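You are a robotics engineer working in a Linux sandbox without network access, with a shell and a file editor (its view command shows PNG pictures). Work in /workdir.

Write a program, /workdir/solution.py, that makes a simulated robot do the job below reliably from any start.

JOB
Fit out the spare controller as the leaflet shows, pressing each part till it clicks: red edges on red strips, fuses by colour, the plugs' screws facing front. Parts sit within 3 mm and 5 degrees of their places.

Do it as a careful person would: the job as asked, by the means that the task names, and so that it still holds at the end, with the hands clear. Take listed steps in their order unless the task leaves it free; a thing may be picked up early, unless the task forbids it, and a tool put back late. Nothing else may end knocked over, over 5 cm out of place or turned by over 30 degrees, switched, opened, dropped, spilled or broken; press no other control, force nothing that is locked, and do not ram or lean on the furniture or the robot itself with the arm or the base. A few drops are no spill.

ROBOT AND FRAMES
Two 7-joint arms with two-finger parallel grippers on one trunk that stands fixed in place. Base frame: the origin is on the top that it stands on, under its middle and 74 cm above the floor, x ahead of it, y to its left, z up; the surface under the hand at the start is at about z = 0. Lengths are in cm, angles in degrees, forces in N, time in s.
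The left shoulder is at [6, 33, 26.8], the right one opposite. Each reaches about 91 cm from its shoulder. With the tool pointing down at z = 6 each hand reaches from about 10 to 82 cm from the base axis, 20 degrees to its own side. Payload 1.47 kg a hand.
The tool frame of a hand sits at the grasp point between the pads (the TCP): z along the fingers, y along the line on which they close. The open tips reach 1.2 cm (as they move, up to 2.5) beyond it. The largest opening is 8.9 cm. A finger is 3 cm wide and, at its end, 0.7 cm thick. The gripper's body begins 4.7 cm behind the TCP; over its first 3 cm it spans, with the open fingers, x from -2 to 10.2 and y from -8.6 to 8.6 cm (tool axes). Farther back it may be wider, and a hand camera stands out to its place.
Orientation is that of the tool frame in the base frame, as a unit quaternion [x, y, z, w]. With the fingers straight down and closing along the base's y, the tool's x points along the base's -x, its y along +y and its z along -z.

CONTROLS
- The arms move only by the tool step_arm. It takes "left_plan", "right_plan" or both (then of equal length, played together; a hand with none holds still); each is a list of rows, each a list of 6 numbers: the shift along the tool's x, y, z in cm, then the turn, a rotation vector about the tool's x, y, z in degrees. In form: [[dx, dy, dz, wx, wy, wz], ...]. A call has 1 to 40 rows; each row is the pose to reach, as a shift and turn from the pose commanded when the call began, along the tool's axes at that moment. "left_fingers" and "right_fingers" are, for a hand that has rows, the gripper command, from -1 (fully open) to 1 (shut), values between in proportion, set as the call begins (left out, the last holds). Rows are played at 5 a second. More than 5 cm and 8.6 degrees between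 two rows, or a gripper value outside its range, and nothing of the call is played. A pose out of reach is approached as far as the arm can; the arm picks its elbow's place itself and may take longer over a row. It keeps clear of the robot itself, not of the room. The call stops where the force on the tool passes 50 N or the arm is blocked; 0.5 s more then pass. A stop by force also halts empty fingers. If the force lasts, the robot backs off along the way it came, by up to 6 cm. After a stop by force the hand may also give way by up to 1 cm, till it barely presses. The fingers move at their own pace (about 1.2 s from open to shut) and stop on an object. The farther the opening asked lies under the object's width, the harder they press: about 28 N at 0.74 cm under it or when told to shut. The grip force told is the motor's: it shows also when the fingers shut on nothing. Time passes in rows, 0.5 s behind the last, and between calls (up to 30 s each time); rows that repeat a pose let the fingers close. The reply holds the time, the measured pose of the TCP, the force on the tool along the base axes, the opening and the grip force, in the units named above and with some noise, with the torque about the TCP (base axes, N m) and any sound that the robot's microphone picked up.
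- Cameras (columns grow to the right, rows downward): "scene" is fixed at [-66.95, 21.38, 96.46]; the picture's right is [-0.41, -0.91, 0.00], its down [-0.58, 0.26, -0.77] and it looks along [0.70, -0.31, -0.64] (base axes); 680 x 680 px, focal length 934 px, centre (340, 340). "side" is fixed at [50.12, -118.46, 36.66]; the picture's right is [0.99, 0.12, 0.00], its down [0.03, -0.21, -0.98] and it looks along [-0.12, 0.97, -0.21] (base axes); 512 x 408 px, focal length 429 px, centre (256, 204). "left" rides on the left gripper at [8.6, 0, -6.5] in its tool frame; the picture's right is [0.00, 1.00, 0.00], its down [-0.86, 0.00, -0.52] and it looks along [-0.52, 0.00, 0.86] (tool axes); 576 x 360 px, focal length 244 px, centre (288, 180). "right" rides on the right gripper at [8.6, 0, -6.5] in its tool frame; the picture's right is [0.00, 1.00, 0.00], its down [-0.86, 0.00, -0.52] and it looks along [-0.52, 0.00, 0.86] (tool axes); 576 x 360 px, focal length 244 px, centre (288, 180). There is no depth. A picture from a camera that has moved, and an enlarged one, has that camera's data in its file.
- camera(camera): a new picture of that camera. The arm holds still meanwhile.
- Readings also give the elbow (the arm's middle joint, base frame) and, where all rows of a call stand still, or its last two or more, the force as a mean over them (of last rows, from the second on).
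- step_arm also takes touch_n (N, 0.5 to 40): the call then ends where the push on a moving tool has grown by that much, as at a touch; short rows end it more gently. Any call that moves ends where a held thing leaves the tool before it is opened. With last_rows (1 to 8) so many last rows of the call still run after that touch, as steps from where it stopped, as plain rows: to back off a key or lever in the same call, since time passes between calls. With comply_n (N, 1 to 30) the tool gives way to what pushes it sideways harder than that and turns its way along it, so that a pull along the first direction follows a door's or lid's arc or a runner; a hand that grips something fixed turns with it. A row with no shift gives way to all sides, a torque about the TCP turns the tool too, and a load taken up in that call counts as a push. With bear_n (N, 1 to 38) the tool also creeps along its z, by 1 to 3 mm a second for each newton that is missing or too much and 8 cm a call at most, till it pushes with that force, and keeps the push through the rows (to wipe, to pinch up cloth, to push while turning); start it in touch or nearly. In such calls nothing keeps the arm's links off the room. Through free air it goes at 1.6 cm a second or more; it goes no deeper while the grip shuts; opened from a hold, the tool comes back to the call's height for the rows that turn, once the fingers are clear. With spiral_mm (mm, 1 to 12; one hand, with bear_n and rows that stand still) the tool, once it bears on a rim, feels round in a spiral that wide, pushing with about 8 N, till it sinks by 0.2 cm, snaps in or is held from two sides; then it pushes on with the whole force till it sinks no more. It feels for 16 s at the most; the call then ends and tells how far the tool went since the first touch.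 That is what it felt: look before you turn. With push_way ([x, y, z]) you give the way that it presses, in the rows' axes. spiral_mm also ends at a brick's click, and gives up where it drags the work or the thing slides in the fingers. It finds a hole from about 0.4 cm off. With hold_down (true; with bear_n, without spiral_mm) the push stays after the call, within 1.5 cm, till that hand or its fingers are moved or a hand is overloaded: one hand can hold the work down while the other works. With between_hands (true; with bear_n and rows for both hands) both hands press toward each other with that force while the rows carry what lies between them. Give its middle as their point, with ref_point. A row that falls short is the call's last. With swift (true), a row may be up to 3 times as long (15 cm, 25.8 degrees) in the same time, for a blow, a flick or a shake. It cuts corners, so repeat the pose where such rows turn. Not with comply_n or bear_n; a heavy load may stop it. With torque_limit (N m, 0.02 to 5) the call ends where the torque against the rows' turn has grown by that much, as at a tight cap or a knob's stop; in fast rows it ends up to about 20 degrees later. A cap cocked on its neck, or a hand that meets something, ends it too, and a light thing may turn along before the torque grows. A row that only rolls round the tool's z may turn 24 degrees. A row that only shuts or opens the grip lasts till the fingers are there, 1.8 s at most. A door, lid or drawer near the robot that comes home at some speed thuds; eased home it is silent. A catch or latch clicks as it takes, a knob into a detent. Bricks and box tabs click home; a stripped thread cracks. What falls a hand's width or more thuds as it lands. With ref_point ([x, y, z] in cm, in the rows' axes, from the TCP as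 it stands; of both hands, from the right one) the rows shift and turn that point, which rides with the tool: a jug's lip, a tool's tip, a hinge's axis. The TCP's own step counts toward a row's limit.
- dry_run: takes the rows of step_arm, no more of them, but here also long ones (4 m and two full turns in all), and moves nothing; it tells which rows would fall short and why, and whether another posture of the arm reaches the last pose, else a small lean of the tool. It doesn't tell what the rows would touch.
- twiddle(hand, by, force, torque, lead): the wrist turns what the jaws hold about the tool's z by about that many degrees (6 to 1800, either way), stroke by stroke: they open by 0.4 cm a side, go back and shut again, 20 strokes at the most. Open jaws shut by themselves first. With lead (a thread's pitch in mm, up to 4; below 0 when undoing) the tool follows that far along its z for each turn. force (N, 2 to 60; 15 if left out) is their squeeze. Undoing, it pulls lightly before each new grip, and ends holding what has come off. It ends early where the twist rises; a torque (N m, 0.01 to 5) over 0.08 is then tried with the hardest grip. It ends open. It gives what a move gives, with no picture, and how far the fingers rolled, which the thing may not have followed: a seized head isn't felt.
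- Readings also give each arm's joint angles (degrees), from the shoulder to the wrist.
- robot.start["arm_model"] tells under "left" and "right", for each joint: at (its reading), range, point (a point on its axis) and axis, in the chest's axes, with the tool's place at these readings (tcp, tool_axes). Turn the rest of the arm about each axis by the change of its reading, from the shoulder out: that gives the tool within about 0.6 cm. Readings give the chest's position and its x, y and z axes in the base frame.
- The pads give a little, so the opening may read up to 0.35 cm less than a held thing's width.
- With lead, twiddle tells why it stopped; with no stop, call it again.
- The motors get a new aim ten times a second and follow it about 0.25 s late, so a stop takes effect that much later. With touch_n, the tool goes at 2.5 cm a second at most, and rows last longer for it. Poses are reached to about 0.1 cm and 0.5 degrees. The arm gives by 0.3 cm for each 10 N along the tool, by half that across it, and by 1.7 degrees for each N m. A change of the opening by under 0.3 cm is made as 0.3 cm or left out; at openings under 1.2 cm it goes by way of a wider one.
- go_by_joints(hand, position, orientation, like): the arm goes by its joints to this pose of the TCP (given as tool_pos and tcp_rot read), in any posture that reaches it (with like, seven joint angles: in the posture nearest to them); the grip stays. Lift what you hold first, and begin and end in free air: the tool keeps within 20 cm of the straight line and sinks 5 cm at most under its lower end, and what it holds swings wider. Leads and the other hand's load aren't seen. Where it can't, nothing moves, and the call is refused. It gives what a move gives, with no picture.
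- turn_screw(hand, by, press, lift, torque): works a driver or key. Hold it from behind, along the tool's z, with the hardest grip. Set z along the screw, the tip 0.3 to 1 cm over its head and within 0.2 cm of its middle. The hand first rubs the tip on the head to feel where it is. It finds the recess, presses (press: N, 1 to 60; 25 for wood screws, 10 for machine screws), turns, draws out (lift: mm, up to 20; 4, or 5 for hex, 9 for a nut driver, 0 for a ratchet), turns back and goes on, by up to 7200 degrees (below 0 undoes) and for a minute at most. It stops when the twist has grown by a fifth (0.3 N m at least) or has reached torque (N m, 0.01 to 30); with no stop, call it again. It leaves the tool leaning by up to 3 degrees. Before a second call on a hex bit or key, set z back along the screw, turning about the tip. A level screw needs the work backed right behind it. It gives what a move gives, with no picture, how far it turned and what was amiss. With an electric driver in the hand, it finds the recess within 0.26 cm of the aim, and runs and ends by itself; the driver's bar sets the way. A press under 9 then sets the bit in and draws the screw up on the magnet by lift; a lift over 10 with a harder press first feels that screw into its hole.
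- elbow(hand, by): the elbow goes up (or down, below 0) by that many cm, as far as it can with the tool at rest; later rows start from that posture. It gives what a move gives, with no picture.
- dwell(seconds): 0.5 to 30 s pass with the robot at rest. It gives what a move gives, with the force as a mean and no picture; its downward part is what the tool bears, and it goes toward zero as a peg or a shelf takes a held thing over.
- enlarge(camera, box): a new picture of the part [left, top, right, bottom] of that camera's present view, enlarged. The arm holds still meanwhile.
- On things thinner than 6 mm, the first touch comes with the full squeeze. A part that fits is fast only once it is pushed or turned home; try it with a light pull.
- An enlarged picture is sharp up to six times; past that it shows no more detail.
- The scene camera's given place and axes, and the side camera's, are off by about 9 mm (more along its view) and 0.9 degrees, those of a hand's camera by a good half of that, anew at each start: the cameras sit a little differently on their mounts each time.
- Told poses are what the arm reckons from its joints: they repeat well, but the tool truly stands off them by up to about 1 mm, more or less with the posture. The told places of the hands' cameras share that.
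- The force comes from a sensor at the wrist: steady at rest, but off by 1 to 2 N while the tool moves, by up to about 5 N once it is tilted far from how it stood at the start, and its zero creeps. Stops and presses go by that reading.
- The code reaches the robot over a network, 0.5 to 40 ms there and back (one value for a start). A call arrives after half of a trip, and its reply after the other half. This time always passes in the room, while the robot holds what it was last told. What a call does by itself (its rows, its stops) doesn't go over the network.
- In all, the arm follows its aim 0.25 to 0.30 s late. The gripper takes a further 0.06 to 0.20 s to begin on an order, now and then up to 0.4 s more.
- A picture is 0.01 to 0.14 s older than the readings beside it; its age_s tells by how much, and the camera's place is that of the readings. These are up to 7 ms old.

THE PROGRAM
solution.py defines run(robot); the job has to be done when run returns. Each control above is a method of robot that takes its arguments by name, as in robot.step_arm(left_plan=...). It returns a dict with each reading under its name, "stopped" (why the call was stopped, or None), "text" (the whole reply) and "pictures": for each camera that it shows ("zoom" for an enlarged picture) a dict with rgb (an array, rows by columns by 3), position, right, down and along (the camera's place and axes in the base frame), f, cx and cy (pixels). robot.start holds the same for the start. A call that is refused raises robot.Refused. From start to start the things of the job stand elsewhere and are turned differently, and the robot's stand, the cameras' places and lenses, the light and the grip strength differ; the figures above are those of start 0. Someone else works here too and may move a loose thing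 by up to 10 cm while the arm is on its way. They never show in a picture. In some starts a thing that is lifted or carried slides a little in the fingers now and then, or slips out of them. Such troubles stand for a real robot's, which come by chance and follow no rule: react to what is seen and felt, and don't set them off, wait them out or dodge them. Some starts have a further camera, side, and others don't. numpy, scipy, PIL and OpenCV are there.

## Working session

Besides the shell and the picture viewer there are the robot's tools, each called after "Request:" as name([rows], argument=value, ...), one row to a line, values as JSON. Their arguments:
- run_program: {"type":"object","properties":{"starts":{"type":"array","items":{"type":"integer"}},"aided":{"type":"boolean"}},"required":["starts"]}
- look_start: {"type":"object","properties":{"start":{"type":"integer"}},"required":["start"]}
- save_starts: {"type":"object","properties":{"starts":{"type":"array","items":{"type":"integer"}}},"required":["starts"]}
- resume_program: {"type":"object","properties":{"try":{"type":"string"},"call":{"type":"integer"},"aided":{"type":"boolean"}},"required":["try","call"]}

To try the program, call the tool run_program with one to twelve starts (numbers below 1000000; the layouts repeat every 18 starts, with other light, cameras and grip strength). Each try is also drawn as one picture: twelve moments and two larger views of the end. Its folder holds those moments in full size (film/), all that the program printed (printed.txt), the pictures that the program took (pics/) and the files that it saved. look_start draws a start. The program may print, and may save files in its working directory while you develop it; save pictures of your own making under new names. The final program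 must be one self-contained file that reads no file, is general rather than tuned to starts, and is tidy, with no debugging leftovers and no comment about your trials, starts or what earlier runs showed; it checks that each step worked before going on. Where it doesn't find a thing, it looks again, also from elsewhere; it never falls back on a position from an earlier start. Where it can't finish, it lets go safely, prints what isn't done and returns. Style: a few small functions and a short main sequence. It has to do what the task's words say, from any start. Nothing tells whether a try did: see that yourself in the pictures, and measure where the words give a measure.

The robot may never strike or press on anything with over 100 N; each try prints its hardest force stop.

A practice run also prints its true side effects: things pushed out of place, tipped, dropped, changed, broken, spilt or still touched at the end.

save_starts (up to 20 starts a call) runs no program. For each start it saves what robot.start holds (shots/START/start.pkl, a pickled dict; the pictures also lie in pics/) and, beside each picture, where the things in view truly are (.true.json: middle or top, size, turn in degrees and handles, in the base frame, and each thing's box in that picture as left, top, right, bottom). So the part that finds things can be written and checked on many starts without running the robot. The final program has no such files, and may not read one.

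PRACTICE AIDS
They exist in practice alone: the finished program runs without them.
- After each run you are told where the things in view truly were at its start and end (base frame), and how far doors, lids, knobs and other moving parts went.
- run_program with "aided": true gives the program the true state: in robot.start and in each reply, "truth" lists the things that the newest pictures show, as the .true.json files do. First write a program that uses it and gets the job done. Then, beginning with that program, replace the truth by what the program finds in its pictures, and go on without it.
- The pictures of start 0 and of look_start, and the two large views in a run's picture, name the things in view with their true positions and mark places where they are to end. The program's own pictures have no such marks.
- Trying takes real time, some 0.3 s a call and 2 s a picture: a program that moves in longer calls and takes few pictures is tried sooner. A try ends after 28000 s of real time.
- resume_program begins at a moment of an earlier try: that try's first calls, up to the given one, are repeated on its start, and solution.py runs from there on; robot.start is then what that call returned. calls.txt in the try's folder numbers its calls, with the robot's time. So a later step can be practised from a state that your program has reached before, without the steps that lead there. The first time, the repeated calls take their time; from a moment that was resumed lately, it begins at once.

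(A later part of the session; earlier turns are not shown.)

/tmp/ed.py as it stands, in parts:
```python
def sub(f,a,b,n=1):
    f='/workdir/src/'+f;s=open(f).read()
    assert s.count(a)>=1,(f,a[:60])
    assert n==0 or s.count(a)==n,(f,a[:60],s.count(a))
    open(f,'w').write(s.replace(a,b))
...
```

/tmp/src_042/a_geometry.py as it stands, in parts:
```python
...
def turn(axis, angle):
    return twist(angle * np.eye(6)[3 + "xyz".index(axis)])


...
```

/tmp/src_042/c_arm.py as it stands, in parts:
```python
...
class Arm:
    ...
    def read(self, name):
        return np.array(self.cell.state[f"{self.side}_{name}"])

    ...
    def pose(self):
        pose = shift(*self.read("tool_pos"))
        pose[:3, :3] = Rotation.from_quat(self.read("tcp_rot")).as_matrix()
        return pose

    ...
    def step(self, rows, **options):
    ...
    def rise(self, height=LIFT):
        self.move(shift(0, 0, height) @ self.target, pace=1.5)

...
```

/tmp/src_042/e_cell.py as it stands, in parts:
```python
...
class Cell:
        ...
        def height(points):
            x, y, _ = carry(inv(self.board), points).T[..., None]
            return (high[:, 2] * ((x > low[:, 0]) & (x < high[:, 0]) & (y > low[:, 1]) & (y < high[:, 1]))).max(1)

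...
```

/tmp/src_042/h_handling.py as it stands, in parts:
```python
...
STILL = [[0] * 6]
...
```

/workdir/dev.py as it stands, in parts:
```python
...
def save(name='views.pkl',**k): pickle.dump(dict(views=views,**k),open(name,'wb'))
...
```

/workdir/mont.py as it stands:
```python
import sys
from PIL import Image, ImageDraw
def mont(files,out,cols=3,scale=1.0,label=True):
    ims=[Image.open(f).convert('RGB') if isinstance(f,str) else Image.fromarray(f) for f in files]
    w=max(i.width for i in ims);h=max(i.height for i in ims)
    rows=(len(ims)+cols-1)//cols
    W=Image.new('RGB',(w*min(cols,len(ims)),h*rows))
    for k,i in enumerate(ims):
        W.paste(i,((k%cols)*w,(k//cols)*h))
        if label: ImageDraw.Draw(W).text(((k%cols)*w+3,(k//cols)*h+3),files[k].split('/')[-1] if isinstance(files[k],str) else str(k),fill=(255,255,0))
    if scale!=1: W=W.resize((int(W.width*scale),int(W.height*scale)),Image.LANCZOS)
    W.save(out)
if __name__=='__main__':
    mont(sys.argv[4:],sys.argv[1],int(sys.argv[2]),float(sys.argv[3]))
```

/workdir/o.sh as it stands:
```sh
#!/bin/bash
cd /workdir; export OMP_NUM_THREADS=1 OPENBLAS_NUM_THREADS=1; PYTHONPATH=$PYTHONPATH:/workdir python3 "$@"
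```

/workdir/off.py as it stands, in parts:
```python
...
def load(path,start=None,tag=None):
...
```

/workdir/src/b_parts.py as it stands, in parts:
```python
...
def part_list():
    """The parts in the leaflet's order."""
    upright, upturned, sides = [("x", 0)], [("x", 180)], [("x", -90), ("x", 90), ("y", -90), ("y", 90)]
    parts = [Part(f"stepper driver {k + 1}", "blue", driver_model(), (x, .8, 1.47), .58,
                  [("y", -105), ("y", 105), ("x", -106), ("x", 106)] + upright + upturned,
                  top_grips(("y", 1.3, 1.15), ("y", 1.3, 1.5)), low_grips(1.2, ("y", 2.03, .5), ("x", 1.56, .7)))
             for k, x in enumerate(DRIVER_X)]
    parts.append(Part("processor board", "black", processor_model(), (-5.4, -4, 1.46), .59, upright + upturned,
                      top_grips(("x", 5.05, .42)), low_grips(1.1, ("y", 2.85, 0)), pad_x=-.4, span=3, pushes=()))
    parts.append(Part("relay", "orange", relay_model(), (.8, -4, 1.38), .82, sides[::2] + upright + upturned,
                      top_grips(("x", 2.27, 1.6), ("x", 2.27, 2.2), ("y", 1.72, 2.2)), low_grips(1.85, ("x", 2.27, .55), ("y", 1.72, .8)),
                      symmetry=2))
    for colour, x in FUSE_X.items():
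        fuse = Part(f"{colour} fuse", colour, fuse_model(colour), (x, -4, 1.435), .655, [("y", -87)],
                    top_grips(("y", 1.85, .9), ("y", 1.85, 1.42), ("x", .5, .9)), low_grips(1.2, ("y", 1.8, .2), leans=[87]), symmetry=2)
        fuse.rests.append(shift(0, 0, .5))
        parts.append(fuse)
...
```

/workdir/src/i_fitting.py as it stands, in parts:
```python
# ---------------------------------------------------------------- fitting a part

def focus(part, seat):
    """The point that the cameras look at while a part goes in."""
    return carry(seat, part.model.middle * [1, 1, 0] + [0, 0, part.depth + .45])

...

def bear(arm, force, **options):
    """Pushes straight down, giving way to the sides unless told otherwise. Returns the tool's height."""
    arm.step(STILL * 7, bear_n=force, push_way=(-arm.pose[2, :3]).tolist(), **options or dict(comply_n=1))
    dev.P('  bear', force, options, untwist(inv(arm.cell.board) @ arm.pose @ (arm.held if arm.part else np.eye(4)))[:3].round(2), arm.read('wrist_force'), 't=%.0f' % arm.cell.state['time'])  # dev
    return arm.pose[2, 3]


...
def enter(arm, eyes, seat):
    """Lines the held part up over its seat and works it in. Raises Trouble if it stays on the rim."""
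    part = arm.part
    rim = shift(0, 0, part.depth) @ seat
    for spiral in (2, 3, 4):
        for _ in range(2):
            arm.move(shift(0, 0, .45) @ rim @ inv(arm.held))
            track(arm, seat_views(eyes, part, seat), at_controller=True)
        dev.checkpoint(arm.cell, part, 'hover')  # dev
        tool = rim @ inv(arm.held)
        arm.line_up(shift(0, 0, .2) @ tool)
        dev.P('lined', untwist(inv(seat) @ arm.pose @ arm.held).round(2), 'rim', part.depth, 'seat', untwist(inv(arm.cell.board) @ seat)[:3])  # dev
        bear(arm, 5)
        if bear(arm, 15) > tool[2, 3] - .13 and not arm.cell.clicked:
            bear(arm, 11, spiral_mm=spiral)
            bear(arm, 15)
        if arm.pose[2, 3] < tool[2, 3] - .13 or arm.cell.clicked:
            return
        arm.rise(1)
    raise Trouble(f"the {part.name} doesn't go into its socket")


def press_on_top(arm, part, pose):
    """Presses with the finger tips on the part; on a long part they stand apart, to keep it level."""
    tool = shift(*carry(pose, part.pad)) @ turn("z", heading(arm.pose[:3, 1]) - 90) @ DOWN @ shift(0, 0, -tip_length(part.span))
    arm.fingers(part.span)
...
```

```bash
cd /workdir && cp -r src /tmp/src_045 && cat > /tmp/pstat2.py <<'E'
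import glob,re,os,sys
pat=sys.argv[1]
for d in sorted(glob.glob('/workdir/runs/%s*'%pat)):
    t=open(d+'/dbg.txt').read()
    print('##',os.path.basename(d))
    for sec in t.split('===== ')[1:]:
        name=sec[:sec.index(' t=')]
        if len(sys.argv)>2 and not re.search(sys.argv[2],name): continue
        out=[];z0=0
        for l in sec.splitlines():
            if l.startswith('lined'): z0=float(re.findall(r'\[(.*?)\]',l)[1].split()[2])
            b=re.match(r'  bear (\d+) (\S+ )?(\{.*?\}) \[(.*?)\]',l)
            if b:
                v=[float(x) for x in b.group(4).split()]
                out.append('%s%s%s:%.2f'%(b.group(1),'s' if 'spiral' in b.group(3) else '','r' if b.group(2) and float(b.group(2)) else '',v[2]-z0))
            elif l.startswith('seated'):
                v=[float(x) for x in re.search(r'\[(.*?)\]',l).group(1).split()]
                out.append('<z%.2f rx%.0f ry%.0f>'%(v[2],v[3],v[4]))
            elif ('snap' in l or 'click' in l) and '~' in l: out.append('SNAP'+(' '+re.search(r'at (\d+) N',l).group(1)+'N' if 'limit at' in l else ''))
            elif 'limit at' in l and '~' in l: out.append('STOP'+re.search(r'at (\d+) N',l).group(1))
            elif 'left the tool' in l: out.append('LEFT')
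            elif l.startswith('TROUBLE'): out.append('TROUBLE')
        print('  %-9s'%name[-9:],' '.join(out)[:260])
E
python3 /tmp/pstat2.py 045_start4[69]; python3 /tmp/pstat2.py 045_start5[02]
```

```text
## 045_start46
   driver 1 5:0.58 15:0.47 11s:0.32 15:0.32 20:0.31 SNAP 24:-0.02 24:-0.03 2:-0.03 <z0.01 rx-0 ry-2>
   driver 2 5:0.53 15:0.36 SNAP 20:0.01 20:0.00 2:0.00 <z0.03 rx1 ry-0>
   driver 3 5:0.47 SNAP 15:0.02 15:0.00 15:0.00 2:0.00 <z0.03 rx0 ry2>
   driver 4 5:0.50 SNAP 15:0.04 15:0.03 15:0.03 2:0.03 <z0.03 rx1 ry3>
   driver 5 5:0.55 15:0.38 20:0.26 SNAP 24:-0.04 24:-0.04 2:-0.05 <z0.02 rx-0 ry1>
  sor board 5:0.56 15:0.50 11s:0.48 15:0.45 2:0.51 <z0.35 rx0 ry10> 15:4.05 LEFT 22:4.25 28:4.17 33:4.05 38:3.27 LEFT 2:3.75 <z0.31 rx0 ry9> 15:4.24 22:4.06 28:4.05 33:3.98 LEFT 38:3.59 2:3.80 <z0.31 rx0 ry9> 15:4.19 22:4.05 28:4.03 LEFT 33:3.67 38:3.38 LEFT 2:3.95 <z0.25
  relay     5:0.76 15:0.59 20:0.46 24:0.41 2:0.42 <z0.44 rx-1 ry0> 15:5.95 SNAP 22:5.69 22:5.60 2:5.64 <z0.04 rx-1 ry-0>
  red fuse  5:0.60 15:0.23 SNAP 20:0.09 20:0.08 2:0.09 <z0.03 rx0 ry1>
  llow fuse 5:0.73 15:0.56 11s:0.31 15:0.30 20:0.22 SNAP 24:-0.16 24:-0.17 2:-0.17 <z0.03 rx-0 ry1>
  pole plug 5:0.53 15:0.14 20:0.12 SNAP 24:0.04 24:0.03 2:0.03 <z0.02 rx0 ry-0>
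  pole plug 5:0.14 15:0.11 20:0.09 SNAP 24:-0.03 24:-0.05 2:-0.05 <z0.03 rx0 ry0>
  pole plug 5:0.13 15:0.11 20:0.11 24:0.09 2:0.10 <z0.15 rx1 ry0> SNAP 15:4.47 15:4.48 2:4.51 <z0.03 rx1 ry0>
  an bridge 5:0.54 15:0.01 20:0.00 24:-0.01 2:0.05 <z0.04 rx0 ry-0> 15:6.64 22:6.17 LEFT 28:6.41 SNAP 33:5.77 33:5.59 LEFT 2:6.00 <z-0.09 rx0 ry-0>
  fan       5:0.16 15:0.00 20:-0.01 24:-0.03 2:0.04 <z0.04 rx-0 ry-0> 15:3.90 22:3.89 SNAP 28:3.78 28:3.78 2:3.83 <z-0.08 rx-0 ry-0>
## 045_start49
   driver 1 5:0.60 15:0.45 20:0.35 24:0.27 2:0.28 <z0.25 rx1 ry1> 15:4.90 SNAP 22:4.68 22:4.67 2:4.70 <z0.01 rx-0 ry1>
   driver 2 5:0.52 15:0.29 SNAP 20:0.01 20:0.01 2:0.01 <z0.01 rx0 ry0>
   driver 3 TROUBLE 5:0.45 SNAP 15:0.01 15:0.00 15:0.00 2:-0.01 <z0.02 rx-0 ry-0>
   driver 4 5:0.61 15:0.48 11s:0.49 15:0.39 20:0.34 24:0.22 2:0.26 <z0.29 rx1 ry-2> 15:4.96 22:4.93 SNAP 50N 28:4.72 28:4.68 2:4.73 <z0.02 rx-0 ry-0>
   driver 5 5:0.51 15:0.25 SNAP 20:-0.03 20:-0.04 2:-0.03 <z0.01 rx0 ry0>
  sor board 5:0.58 15:0.49 11s:0.49 15:0.47 5:0.60 15:0.51 11s:0.51 15:0.37 2:0.38 <z0.51 rx5 ry-1> 15:4.10 22:4.01 28:3.91 SNAP 50N 33:3.77 33:3.46 LEFT 2:3.64 <z-0.01 rx0 ry0>
  relay     TROUBLE TROUBLE 5:0.69 15:0.57 20:0.44 SNAP 24:0.06 24:0.02 2:0.02 <z0.02 rx1 ry0>
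  red fuse  5:0.49 SNAP 15:0.03 15:0.03 15:0.03 2:0.03 <z0.02 rx0 ry2>
  llow fuse 5:0.56 15:0.19 SNAP 20:-0.06 20:-0.14 2:-0.14 <z0.01 rx0 ry1>
  pole plug 5:0.13 15:0.12 20:0.11 SNAP 24:0.02 24:0.00 2:-0.01 <z0.03 rx0 ry0>
  pole plug 5:0.14 SNAP 15:0.03 15:0.03 15:0.03 2:0.03 <z0.05 rx0 ry1>
  pole plug 5:0.28 15:0.11 20:0.10 24:0.10 2:0.12 <z0.16 rx0 ry0> 15:4.62 22:4.61 28:4.60 SNAP 33:4.48 33:4.48 2:4.52 <z0.04 rx0 ry0>
  an bridge 5:-0.02 15:-0.02 20:-0.04 24:-0.04 2:0.06 <z0.04 rx0 ry-0> 15:6.45 SNAP 22:6.18 LEFT 22:6.22 2:6.22 <z-0.09 rx0 ry-0>
  fan       5:-0.06 15:-0.10 20:-0.11 24:-0.12 2:-0.05 <z0.05 rx0 ry-1> 15:3.95 22:3.95 SNAP 28:3.83 28:3.82 2:3.86 <z-0.08 rx0 ry-1>
## 045_start50
   driver 1 5:0.48 SNAP 15:0.05 15:0.05 15:0.04 2:0.04 <z0.05 rx0 ry2>
   driver 2 5:0.48 SNAP 15:0.06 15:0.06 15:0.03 2:0.03 <z0.03 rx0 ry1>
   driver 3 5:0.58 15:0.52 SNAP 11s:0.06 15:-0.08 15:-0.08 15:-0.08 2:-0.08 <z0.03 rx-0 ry3>
   driver 4 LEFT TROUBLE 5:0.56 15:0.39 SNAP 20:0.09 20:0.06 2:0.06 <z0.03 rx-0 ry-0>
   driver 5 5:0.51 15:0.27 SNAP 20:-0.01 20:-0.02 2:-0.02 <z0.02 rx0 ry3>
  sor board 5:0.53 15:0.44 2:0.53 <z0.54 rx0 ry15> 15:3.90 22:3.68 28:3.71 SNAP 33:3.23 33:3.10 LEFT 2:3.52 <z0.00 rx0 ry-0>
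  relay     LEFT TROUBLE LEFT TROUBLE 5:0.75 15:0.63 20:0.52 24:0.46 2:0.47 <z0.44 rx3 ry-0> 15:5.98 22:5.92 SNAP 28:5.59 28:5.58 2:5.61 <z0.03 rx0 ry-0>
  red fuse  TROUBLE 5:0.52 SNAP 15:0.03 15:0.03 15:0.03 2:0.03 <z0.03 rx-0 ry-1>
  llow fuse LEFT TROUBLE 5:0.60 15:0.43 SNAP 20:0.01 20:0.00 2:0.01 <z0.01 rx0 ry0>
  pole plug 5:0.05 15:0.02 SNAP 20:-0.07 20:-0.08 2:-0.08 <z0.03 rx0 ry-0>
  pole plug 5:0.16 15:0.14 20:0.13 SNAP 24:0.02 24:0.01 2:0.00 <z0.03 rx-0 ry0>
  pole plug 5:0.14 15:0.12 20:0.11 24:0.10 2:0.14 <z0.15 rx-0 ry0> 15:4.61 22:4.60 SNAP 28:4.48 28:4.48 2:4.49 <z0.03 rx0 ry0>
  an bridge 5:0.02 15:0.01 20:0.00 24:-0.01 2:0.06 <z0.03 rx0 ry0> 15:6.50 SNAP 22:6.29 22:6.27 2:6.47 <z-0.08 rx0 ry0>
  fan       5:0.04 SNAP 15:-0.17 15:-0.17 15:-0.17 2:-0.16 <z-0.06 rx0 ry0>
## 045_start52
   driver 1 5:0.54 15:0.30 SNAP 20:0.01 20:0.00 2:0.00 <z0.01 rx-0 ry1>
   driver 2 5:0.54 15:0.49 11s:0.28 15:0.27 SNAP 20:-0.02 20:-0.02 2:-0.02 <z0.01 rx-0 ry1>
   driver 3 5:0.55 15:0.43 20:0.23 SNAP 24:-0.03 24:-0.04 2:-0.04 <z0.01 rx-0 ry1>
   driver 4 5:0.53 15:0.45 11s:0.33 15:0.31 20:0.28 SNAP 24:-0.01 24:-0.03 2:-0.03 <z0.03 rx0 ry-1>
   driver 5 5:0.51 15:0.33 SNAP 20:0.00 20:-0.01 2:-0.01 <z0.02 rx-0 ry0>
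  sor board 5:0.52 15:0.46 2:0.50 <z0.57 rx-0 ry10> 15:4.03 22:4.00 SNAP 77N 28:3.83 28:3.60 LEFT 2:3.84 <z-0.01 rx0 ry-0>
  relay     5:0.71 15:0.61 20:0.51 24:0.47 2:0.48 <z0.50 rx-0 ry-0> 15:6.09 22:6.06 SNAP 28:5.64 28:5.64 2:5.67 <z0.05 rx-1 ry-0>
  red fuse  5:0.49 15:0.32 SNAP 20:-0.06 20:-0.06 2:-0.06 <z0.05 rx-0 ry-1>
  llow fuse 5:0.50 SNAP 15:-0.03 15:-0.03 15:-0.03 2:-0.03 <z0.05 rx1 ry1>
  pole plug 5:0.14 15:0.12 SNAP 20:0.04 20:0.04 2:0.04 <z0.03 rx0 ry0>
  pole plug 5:0.12 SNAP 15:-0.01 15:-0.01 15:-0.02 2:-0.02 <z0.03 rx0 ry0>
  pole plug 5:0.11 15:0.09 SNAP 20:0.00 20:-0.01 2:-0.01 <z0.03 rx0 ry-0>
  an bridge 5:0.02 15:0.01 SNAP 20:-0.10 20:-0.10 2:-0.10 <z-0.09 rx0 ry-0>
  fan       5:-0.04 15:-0.08 20:-0.09 24:-0.12 2:-0.07 <z0.04 rx-1 ry0> 15:3.95 22:3.94 SNAP 28:3.84 28:3.84 2:3.86 <z-0.08 rx-0 ry0>
```

```bash
cd /workdir && cat > /tmp/ed1.py <<'E'
from ed import *
f='src/i_fitting.py'
sub(f,'''def bear(arm, force, **options):
    """Pushes straight down, giving way to the sides unless told otherwise. Returns the tool's height."""
    arm.step(STILL * 7, bear_n=force, push_way=(-arm.pose[2, :3]).tolist(), **options or dict(comply_n=1))
    dev.P('  bear', force, options,''','''def bear(arm, force, rows=STILL * 7, **options):
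    """Pushes straight down, giving way to the sides unless told otherwise. Returns the tool's height."""
    arm.step(rows, bear_n=force, push_way=(-arm.pose[2, :3]).tolist(), **options or dict(comply_n=1))
    dev.P('  bear', force, int(rows is ROCKING), options,''')
sub(f,'''        bear(arm, 5)
        if bear(arm, 15) > tool[2, 3] - .13 and not arm.cell.clicked:
            bear(arm, 11, spiral_mm=spiral)
            bear(arm, 15)
        if arm.pose[2, 3] < tool[2, 3] - .13 or arm.cell.clicked:
            return
        arm.rise(1)
''','''        bear(arm, 5)
        sunk = tool[2, 3] - bear(arm, 15)
        for force in (13, 15, 17):
            if arm.cell.clicked or sunk > part.depth - .2:
                return
            if force == 15 and sunk < .2:
                bear(arm, 11, spiral_mm=spiral)
            if force < 17 or sunk > .2:
                sunk = tool[2, 3] - bear(arm, force, ROCKING, comply_n=2)
        if arm.cell.clicked or sunk > .2:
            return
        arm.rise(1)
''')
sub(f,'''# ---------------------------------------------------------------- fitting a part
''','''# ---------------------------------------------------------------- fitting a part

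ROCKING = [[0, 0, 0, *1.6 * turn("z", 60 * k)[:3, 0]] for k in range(24)] + STILL * 4      # walks tight pins in

''')
sub('src/b_parts.py','pad_x=-.4, span=3, pushes=()','pad_x=-.3, pushes=()')
E
python3 /tmp/ed1.py; sed -n 1,70p src/i_fitting.py
```

```text
# ---------------------------------------------------------------- fitting a part

def focus(part, seat):
    """The point that the cameras look at while a part goes in."""
    return carry(seat, part.model.middle * [1, 1, 0] + [0, 0, part.depth + .45])


def watch(arm, seat):
    """Brings the other hand's camera to where it sees the held part's foot over the seat. Returns the arms that see it."""
    part, hover = arm.part, shift(0, 0, arm.part.depth + .45) @ seat
    foot = carry(hover, part.model.corners[part.model.corners[:, 2] < part.depth + .1])
    screens = [(model, hover @ inv(arm.held)) for model in (PALM, finger_model(arm.opening))] + arm.cell.assembly()
    sides = heading(arm.pose[:3, 0]) + np.array([0, 30, -30, 55, -55, 125, -125, 150, -150])
    arm.other.fingers(FULL_OPENING)
    watching = arm.other.aim(focus(part, seat), 28, (35, 42), sides, (0, 90, 180, 270), lambda camera: 6 * hidden(screens, camera, foot))
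    dev.P('watch', watching, 'hidden %.2f' % (hidden(screens, arm.other.pose @ CAMERA, foot)), 'own %.2f' % (hidden(screens, hover @ inv(arm.held) @ CAMERA, foot)), 'bearing %.0f' % ((heading((arm.other.pose @ CAMERA)[:3, 2]) - sides[0] + 180) % 360 - 180))  # dev
    return [arm, arm.other] if watching else [arm]


def bear(arm, force, **options):
    """Pushes straight down, giving way to the sides unless told otherwise. Returns the tool's height."""
    arm.step(STILL * 7, bear_n=force, push_way=(-arm.pose[2, :3]).tolist(), **options or dict(comply_n=1))
    dev.P('  bear', force, options, untwist(inv(arm.cell.board) @ arm.pose @ (arm.held if arm.part else np.eye(4)))[:3].round(2), arm.read('wrist_force'), 't=%.0f' % arm.cell.state['time'])  # dev
    return arm.pose[2, 3]


def press(arm, forces):
    """Pushes harder and harder till the part clicks, then once more. False if it doesn't click."""
    for force in forces:
        bear(arm, force)
        if arm.cell.clicked:
            bear(arm, force)
            break
    return arm.cell.clicked


def seat_views(eyes, part, seat):
    return [eye.picture(focus(part, seat), 3 + norm(part.model.size)) for eye in eyes]


def enter(arm, eyes, seat):
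    """Lines the held part up over its seat and works it in. Raises Trouble if it stays on the rim."""
    part = arm.part
    rim = shift(0, 0, part.depth) @ seat
    for spiral in (2, 3, 4):
        for _ in range(2):
            arm.move(shift(0, 0, .45) @ rim @ inv(arm.held))
            track(arm, seat_views(eyes, part, seat), at_controller=True)
        dev.checkpoint(arm.cell, part, 'hover')  # dev
        tool = rim @ inv(arm.held)
        arm.line_up(shift(0, 0, .2) @ tool)
        dev.P('lined', untwist(inv(seat) @ arm.pose @ arm.held).round(2), 'rim', part.depth, 'seat', untwist(inv(arm.cell.board) @ seat)[:3])  # dev
        bear(arm, 5)
        if bear(arm, 15) > tool[2, 3] - .13 and not arm.cell.clicked:
            bear(arm, 11, spiral_mm=spiral)
            bear(arm, 15)
        if arm.pose[2, 3] < tool[2, 3] - .13 or arm.cell.clicked:
            return
        arm.rise(1)
    raise Trouble(f"the {part.name} doesn't go into its socket")


def press_on_top(arm, part, pose):
    """Presses with the finger tips on the part; on a long part they stand apart, to keep it level."""
    tool = shift(*carry(pose, part.pad)) @ turn("z", heading(arm.pose[:3, 1]) - 90) @ DOWN @ shift(0, 0, -tip_length(part.span))
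    arm.fingers(part.span)
    arm.line_up(shift(0, 0, 1.2) @ tool)
    arm.move(shift(0, 0, -.5) @ tool, pace=.2, touch_n=3)
    press(arm, (22,) if arm.cell.clicked else (15, 22, 28, 33, 38))
    bear(arm, 2)Traceback (most recent call last):
  File "/tmp/ed1.py", line 3, in <module>
    sub(f,'''def bear(arm, force, **options):
    ~~~^^^^^^^^^^^^^^^^^^^^^^^^^^^^^^^^^^^^^^
        """Pushes straight down, giving way to the sides unless told otherwise. Returns the tool's height."""
        ^^^^^^^^^^^^^^^^^^^^^^^^^^^^^^^^^^^^^^^^^^^^^^^^^^^^^^^^^^^^^^^^^^^^^^^^^^^^^^^^^^^^^^^^^^^^^^^^^^^^^
    ...<3 lines>...
        arm.step(rows, bear_n=force, push_way=(-arm.pose[2, :3]).tolist(), **options or dict(comply_n=1))
        ^^^^^^^^^^^^^^^^^^^^^^^^^^^^^^^^^^^^^^^^^^^^^^^^^^^^^^^^^^^^^^^^^^^^^^^^^^^^^^^^^^^^^^^^^^^^^^^^^
        dev.P('  bear', force, int(rows is ROCKING), options,''')
        ^^^^^^^^^^^^^^^^^^^^^^^^^^^^^^^^^^^^^^^^^^^^^^^^^^^^^^^^^
  File "/tmp/ed.py", line 2, in sub
    f='/workdir/src/'+f;s=open(f).read()
                          ~~~~^^^
FileNotFoundError: [Errno 2] No such file or directory: '/workdir/src/src/i_fitting.py'
```

```bash
cd /workdir && cat > /tmp/ed1.py <<'E'
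from ed import *
f='i_fitting.py'
sub(f,'''def bear(arm, force, **options):
    """Pushes straight down, giving way to the sides unless told otherwise. Returns the tool's height."""
    arm.step(STILL * 7, bear_n=force, push_way=(-arm.pose[2, :3]).tolist(), **options or dict(comply_n=1))
    dev.P('  bear', force, options,''','''def bear(arm, force, rows=STILL * 7, **options):
    """Pushes straight down, giving way to the sides unless told otherwise."""
    arm.step(rows, bear_n=force, push_way=(-arm.pose[2, :3]).tolist(), **options or dict(comply_n=1))
    dev.P('  bear', force, int(rows is ROCKING), options,''')
sub(f,'''  # dev
    return arm.pose[2, 3]
''','''  # dev
''')
sub(f,'''        bear(arm, 5)
        if bear(arm, 15) > tool[2, 3] - .13 and not arm.cell.clicked:
            bear(arm, 11, spiral_mm=spiral)
            bear(arm, 15)
        if arm.pose[2, 3] < tool[2, 3] - .13 or arm.cell.clicked:
            return
        arm.rise(1)
''','''        if work_in(arm, tool[2, 3], spiral):
            return
        arm.rise(1)
''')
sub(f,'''def enter(arm, eyes, seat):''','''def work_in(arm, rim, spiral):
    """Pushes the held part in from the tool's height `rim`; rocks it if it is tight, and feels round if it stays up. True if it is in."""
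    def sunk(depth):
        return arm.cell.clicked or arm.pose[2, 3] < rim - depth

    bear(arm, 5)
    bear(arm, 15)
    for force in (13, 15, 17):
        if force == 15 and not sunk(.2):
            bear(arm, 11, spiral_mm=spiral)
        if not sunk(arm.part.depth - .2):
            bear(arm, force, ROCKING, comply_n=2)
    return sunk(.2)


def enter(arm, eyes, seat):''')
sub(f,'''# ---------------------------------------------------------------- fitting a part
''','''# ---------------------------------------------------------------- fitting a part

ROCKING = [[0, 0, 0, *1.6 * turn("z", 60 * k)[:3, 0]] for k in range(24)] + STILL * 4      # walks tight pins in

''')
sub(f,'''    """Pushes harder and harder till the part clicks, then once more. False if it doesn't click."""''','''    """Pushes harder and harder till the part clicks, then once more."""''')
sub(f,'''            break
    return arm.cell.clicked
''','''            break
''')
sub('b_parts.py','pad_x=-.4, span=3, pushes=()','pad_x=-.3, pushes=()')
E
python3 /tmp/ed1.py; grep -n "press(\|bear(" src/*.py | grep -v "^src/i_fitting.py.*def "
```

```text
src/i_fitting.py:32:        bear(arm, force)
src/i_fitting.py:34:            bear(arm, force)
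src/i_fitting.py:47:    bear(arm, 5)
src/i_fitting.py:48:    bear(arm, 15)
src/i_fitting.py:51:            bear(arm, 11, spiral_mm=spiral)
src/i_fitting.py:53:            bear(arm, force, ROCKING, comply_n=2)
src/i_fitting.py:81:    press(arm, (22,) if arm.cell.clicked else (15, 22, 28, 33, 38))
src/i_fitting.py:82:    bear(arm, 2)
src/i_fitting.py:116:    press(arm, (15,) if cell.clicked else part.pushes)
src/i_fitting.py:117:    bear(arm, 2)
```

```bash
cd /workdir && sed -n '/===== red fuse/,$p' runs/045_start51/dbg.txt | grep -v -e '  guess' -e '\[o[0-9]' -e '^track' -e '^facing' | cut -c1-200 | head -120; cat runs/045_start51/printed.txt
```

```text
===== red fuse t=1130.8 cpu 281
inspect left [ 21.2 -23.    1. ] red fuse quality 0.93 t=1152 False
ways []
ways ['4.2 l loose 1.4', '4.4 l loose 1.4', '4.6 l loose 1.4', '4.6 l loose 1.4']
hover left [ 0.    0.   -0.02  0.13  0.28  0.05] share 0.86 tilt 13
table at -0.009526221384012601
   ~ step_arm #733 t=1170.5 ['stopped in row 1 (left hand): the held thing left the tool; the commanded pose is now the measured o']
grasp 0.68 1.88 0.6 [-0.1 -0.2  0.5]
TROUBLE red fuse the fingers missed the red fuse t=1172
strays [] []
inspect left [ 21.5 -23.7   1. ] red fuse quality 0.92 t=1201 False
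ways []
ways []
ways []
ways ['10.8 l loose 1.4', '12.0 r loose 1.4']
hover left [-0.01 -0.01  0.   -0.1   0.59  0.  ] share 0.93 tilt 52
table at -0.07832554815144155
grasp 0.73 1.959603457228321 0.0 [-0.1 -0.1  0.1]
TROUBLE red fuse the fingers missed the red fuse t=1226
strays [] []
inspect left [ 22.1 -23.9   1. ] red fuse quality 0.84 t=1254 False
ways []
ways ['2.8 l loose 1.4', '3.3 l loose 1.4', '3.4 l loose 1.4', '3.6 l loose 1.4']
hover left [ 0.    0.05 -0.05 -0.17 -0.1   0.1 ] share 0.73 tilt 0
table at 0.00167501116677915
grasp 1.87 1.8799999999999994 28.2 [ 0.  -0.3  0.2]
put down [ 24. -12.   0.] 0 49
strays [] [2.4]
inspect left [ 23.9 -11.4   1. ] red fuse quality 0.91 t=1313 False
ways ['2.6 l low 1.4', '3.6 l low 1.4', '4.4 r low 1.4', '5.5 r low 1.4']
hover left [-0.01 -0.02 -0.03  0.    0.41 -0.2 ] share 0.90 tilt 1
table at 0.011232323776267261
grasp 1.8 1.8 20.0 [ 0.2 -0.2 -0.1]
REFUSED left [ 67.5  14.9   2.1 121.6  -0.9  44.  126.8] [ 38.692   2.504   4.409 142.998 -32.881  -9.474  54.112]
   ~ go_by_joints #840 t=1343.3 ['heard: thud', 'stopped (left hand): the held thing left the tool; the commanded pose is now the measured one']
TROUBLE red fuse the red fuse slipped out of the fingers t=1343
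strays [] []
inspect right [39.2 -0.7  1. ] red fuse quality 0.79 t=1381 False
ways []
ways []
ways ['8.6 r loose 1.4', '8.6 l loose 1.4', '8.7 r loose 1.4', '9.3 r loose 1.4']
hover right [-0.   -0.01 -0.03 -0.04 -0.16  0.25] share 0.84 tilt 2
table at 0.02619334119049599
   ~ step_arm #878 t=1404.6 ['stopped in row 1 (right hand): the held thing left the tool; the commanded pose is now the measured ']
grasp 0.73 1.8849999999999993 0.7 [ 1.7 -1.2  2.1]
TROUBLE red fuse the fingers missed the red fuse t=1406
strays [] []
inspect right [39.5 -2.5  1. ] red fuse quality 0.85 t=1424 False
ways []
ways []
ways ['8.1 r loose 1.4', '8.7 l loose 1.4', '9.0 r loose 1.4', '9.2 l loose 1.4']
hover right [ 0.   -0.05 -0.03 -0.15 -0.24  0.25] share 0.86 tilt 3
table at 0.03773242880617911
   ~ step_arm #901 t=1443.8 ['stopped in row 1 (right hand): the held thing left the tool; the commanded pose is now the measured ']
grasp 0.64 1.8849999999999996 0.1 [ 1.5 -0.6  2.3]
TROUBLE red fuse the fingers missed the red fuse t=1445
strays [] []
inspect right [39.8 -4.7  1. ] red fuse quality 0.85 t=1462 False
ways []
ways []
ways ['9.4 l loose 1.4', '10.2 r loose 1.4']
hover left [ 0.01 -0.04 -0.05 -0.19 -0.34 -0.11] share 0.88 tilt 3
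table at -0.02085470793147559
   ~ step_arm #930 t=1491.2 ['stopped in row 1 (left hand): the held thing left the tool; the commanded pose is now the measured o']
grasp 0.59 1.8849999999999993 0.2 [0.  0.7 1.5]
TROUBLE red fuse the fingers missed the red fuse t=1493
strays [] []
inspect right [40.2 -6.9  1. ] red fuse quality 0.81 t=1516 False
ways []
ways []
ways []
ways []
ways []
ways []
TROUBLE red fuse no hand can get at the red fuse t=1516
strays [] []
inspect right [40.2 -7.   1. ] red fuse quality 0.83 t=1538 False
ways []
ways []
ways []
ways []
ways []
TROUBLE red fuse no hand can get at the red fuse t=1538
strays [] []
inspect right [40.2 -7.   1. ] red fuse quality 0.86 t=1559 False
ways []
ways []
ways []
ways []
ways []
ways []
TROUBLE red fuse no hand can get at the red fuse t=1559
strays [] []
inspect right [40.2 -7.   1. ] red fuse quality 0.84 t=1588 False
ways []
ways []
ways []
ways []
ways []
TROUBLE red fuse no hand can get at the red fuse t=1588
stepper driver 1: the stepper driver 1 is no longer where it was
relay: the relay slipped out of the fingers
red fuse: the fingers missed the red fuse
red fuse: the fingers missed the red fuse
red fuse: the red fuse slipped out of the fingers
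red fuse: the fingers missed the red fuse
red fuse: the fingers missed the red fuse
red fuse: the fingers missed the red fuse
red fuse: no hand can get at the red fuse
red fuse: no hand can get at the red fuse
red fuse: no hand can get at the red fuse
red fuse: no hand can get at the red fuse
Stopped: the red fuse could not be handled. Not fitted: red fuse, yellow fuse, 3-pole plug, 4-pole plug, 6-pole plug, fan bridge, fan
```

```bash
cd /workdir && cat > t.py <<'E'
import pickle,numpy as np
from PIL import Image
V=pickle.load(open('runs/045_start51/views.pkl','rb'))['views']
sel=[(i,r) for i,r in enumerate(V) if r.get('part')=='red fuse' and r['tag'] in('wide','hover')]
for k,(i,r) in enumerate(sel):
    print(k,i,r['tag'],r['side'],np.round(r.get('spot',r['tool'][:3,3]),1))
    Image.fromarray(r['rgb']).save('v/f%02d.png'%k)
pickle.dump([r for r in V if r.get('part')=='red fuse'],open('/tmp/rf51.pkl','wb'))
E
./o.sh t.py; python3 mont.py v/m.png 3 0.9 v/f00.png v/f01.png v/f02.png v/f03.png v/f08.png v/f09.png v/f10.png v/f11.png v/f14.png
```

```text
0 128 wide left [ 21.1 -22.6   1. ]
1 131 hover left [ 21.1 -20.9   7.3]
2 133 wide left [ 21.2 -23.    1. ]
3 136 hover left [ 21.6 -16.3   7.3]
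4 138 wide left [ 21.5 -23.7   1. ]
5 141 hover left [ 22.3 -22.9   7. ]
6 143 wide left [ 24. -12.   1.]
7 146 hover left [ 23.3 -13.    7. ]
8 148 wide left [33.1  7.1  1. ]
9 149 wide right [39.  -0.5  1. ]
10 152 hover right [37.8 -1.6  7. ]
11 154 wide right [39.2 -0.7  1. ]
12 157 hover right [38.1 -3.4  7.1]
13 159 wide right [39.5 -2.5  1. ]
14 162 hover left [38.1 -5.8  7.2]
15 164 wide right [39.8 -4.7  1. ]
16 168 wide right [40.2 -6.9  1. ]
17 172 wide right [40.2 -7.   1. ]
18 176 wide right [40.2 -7.   1. ]
```

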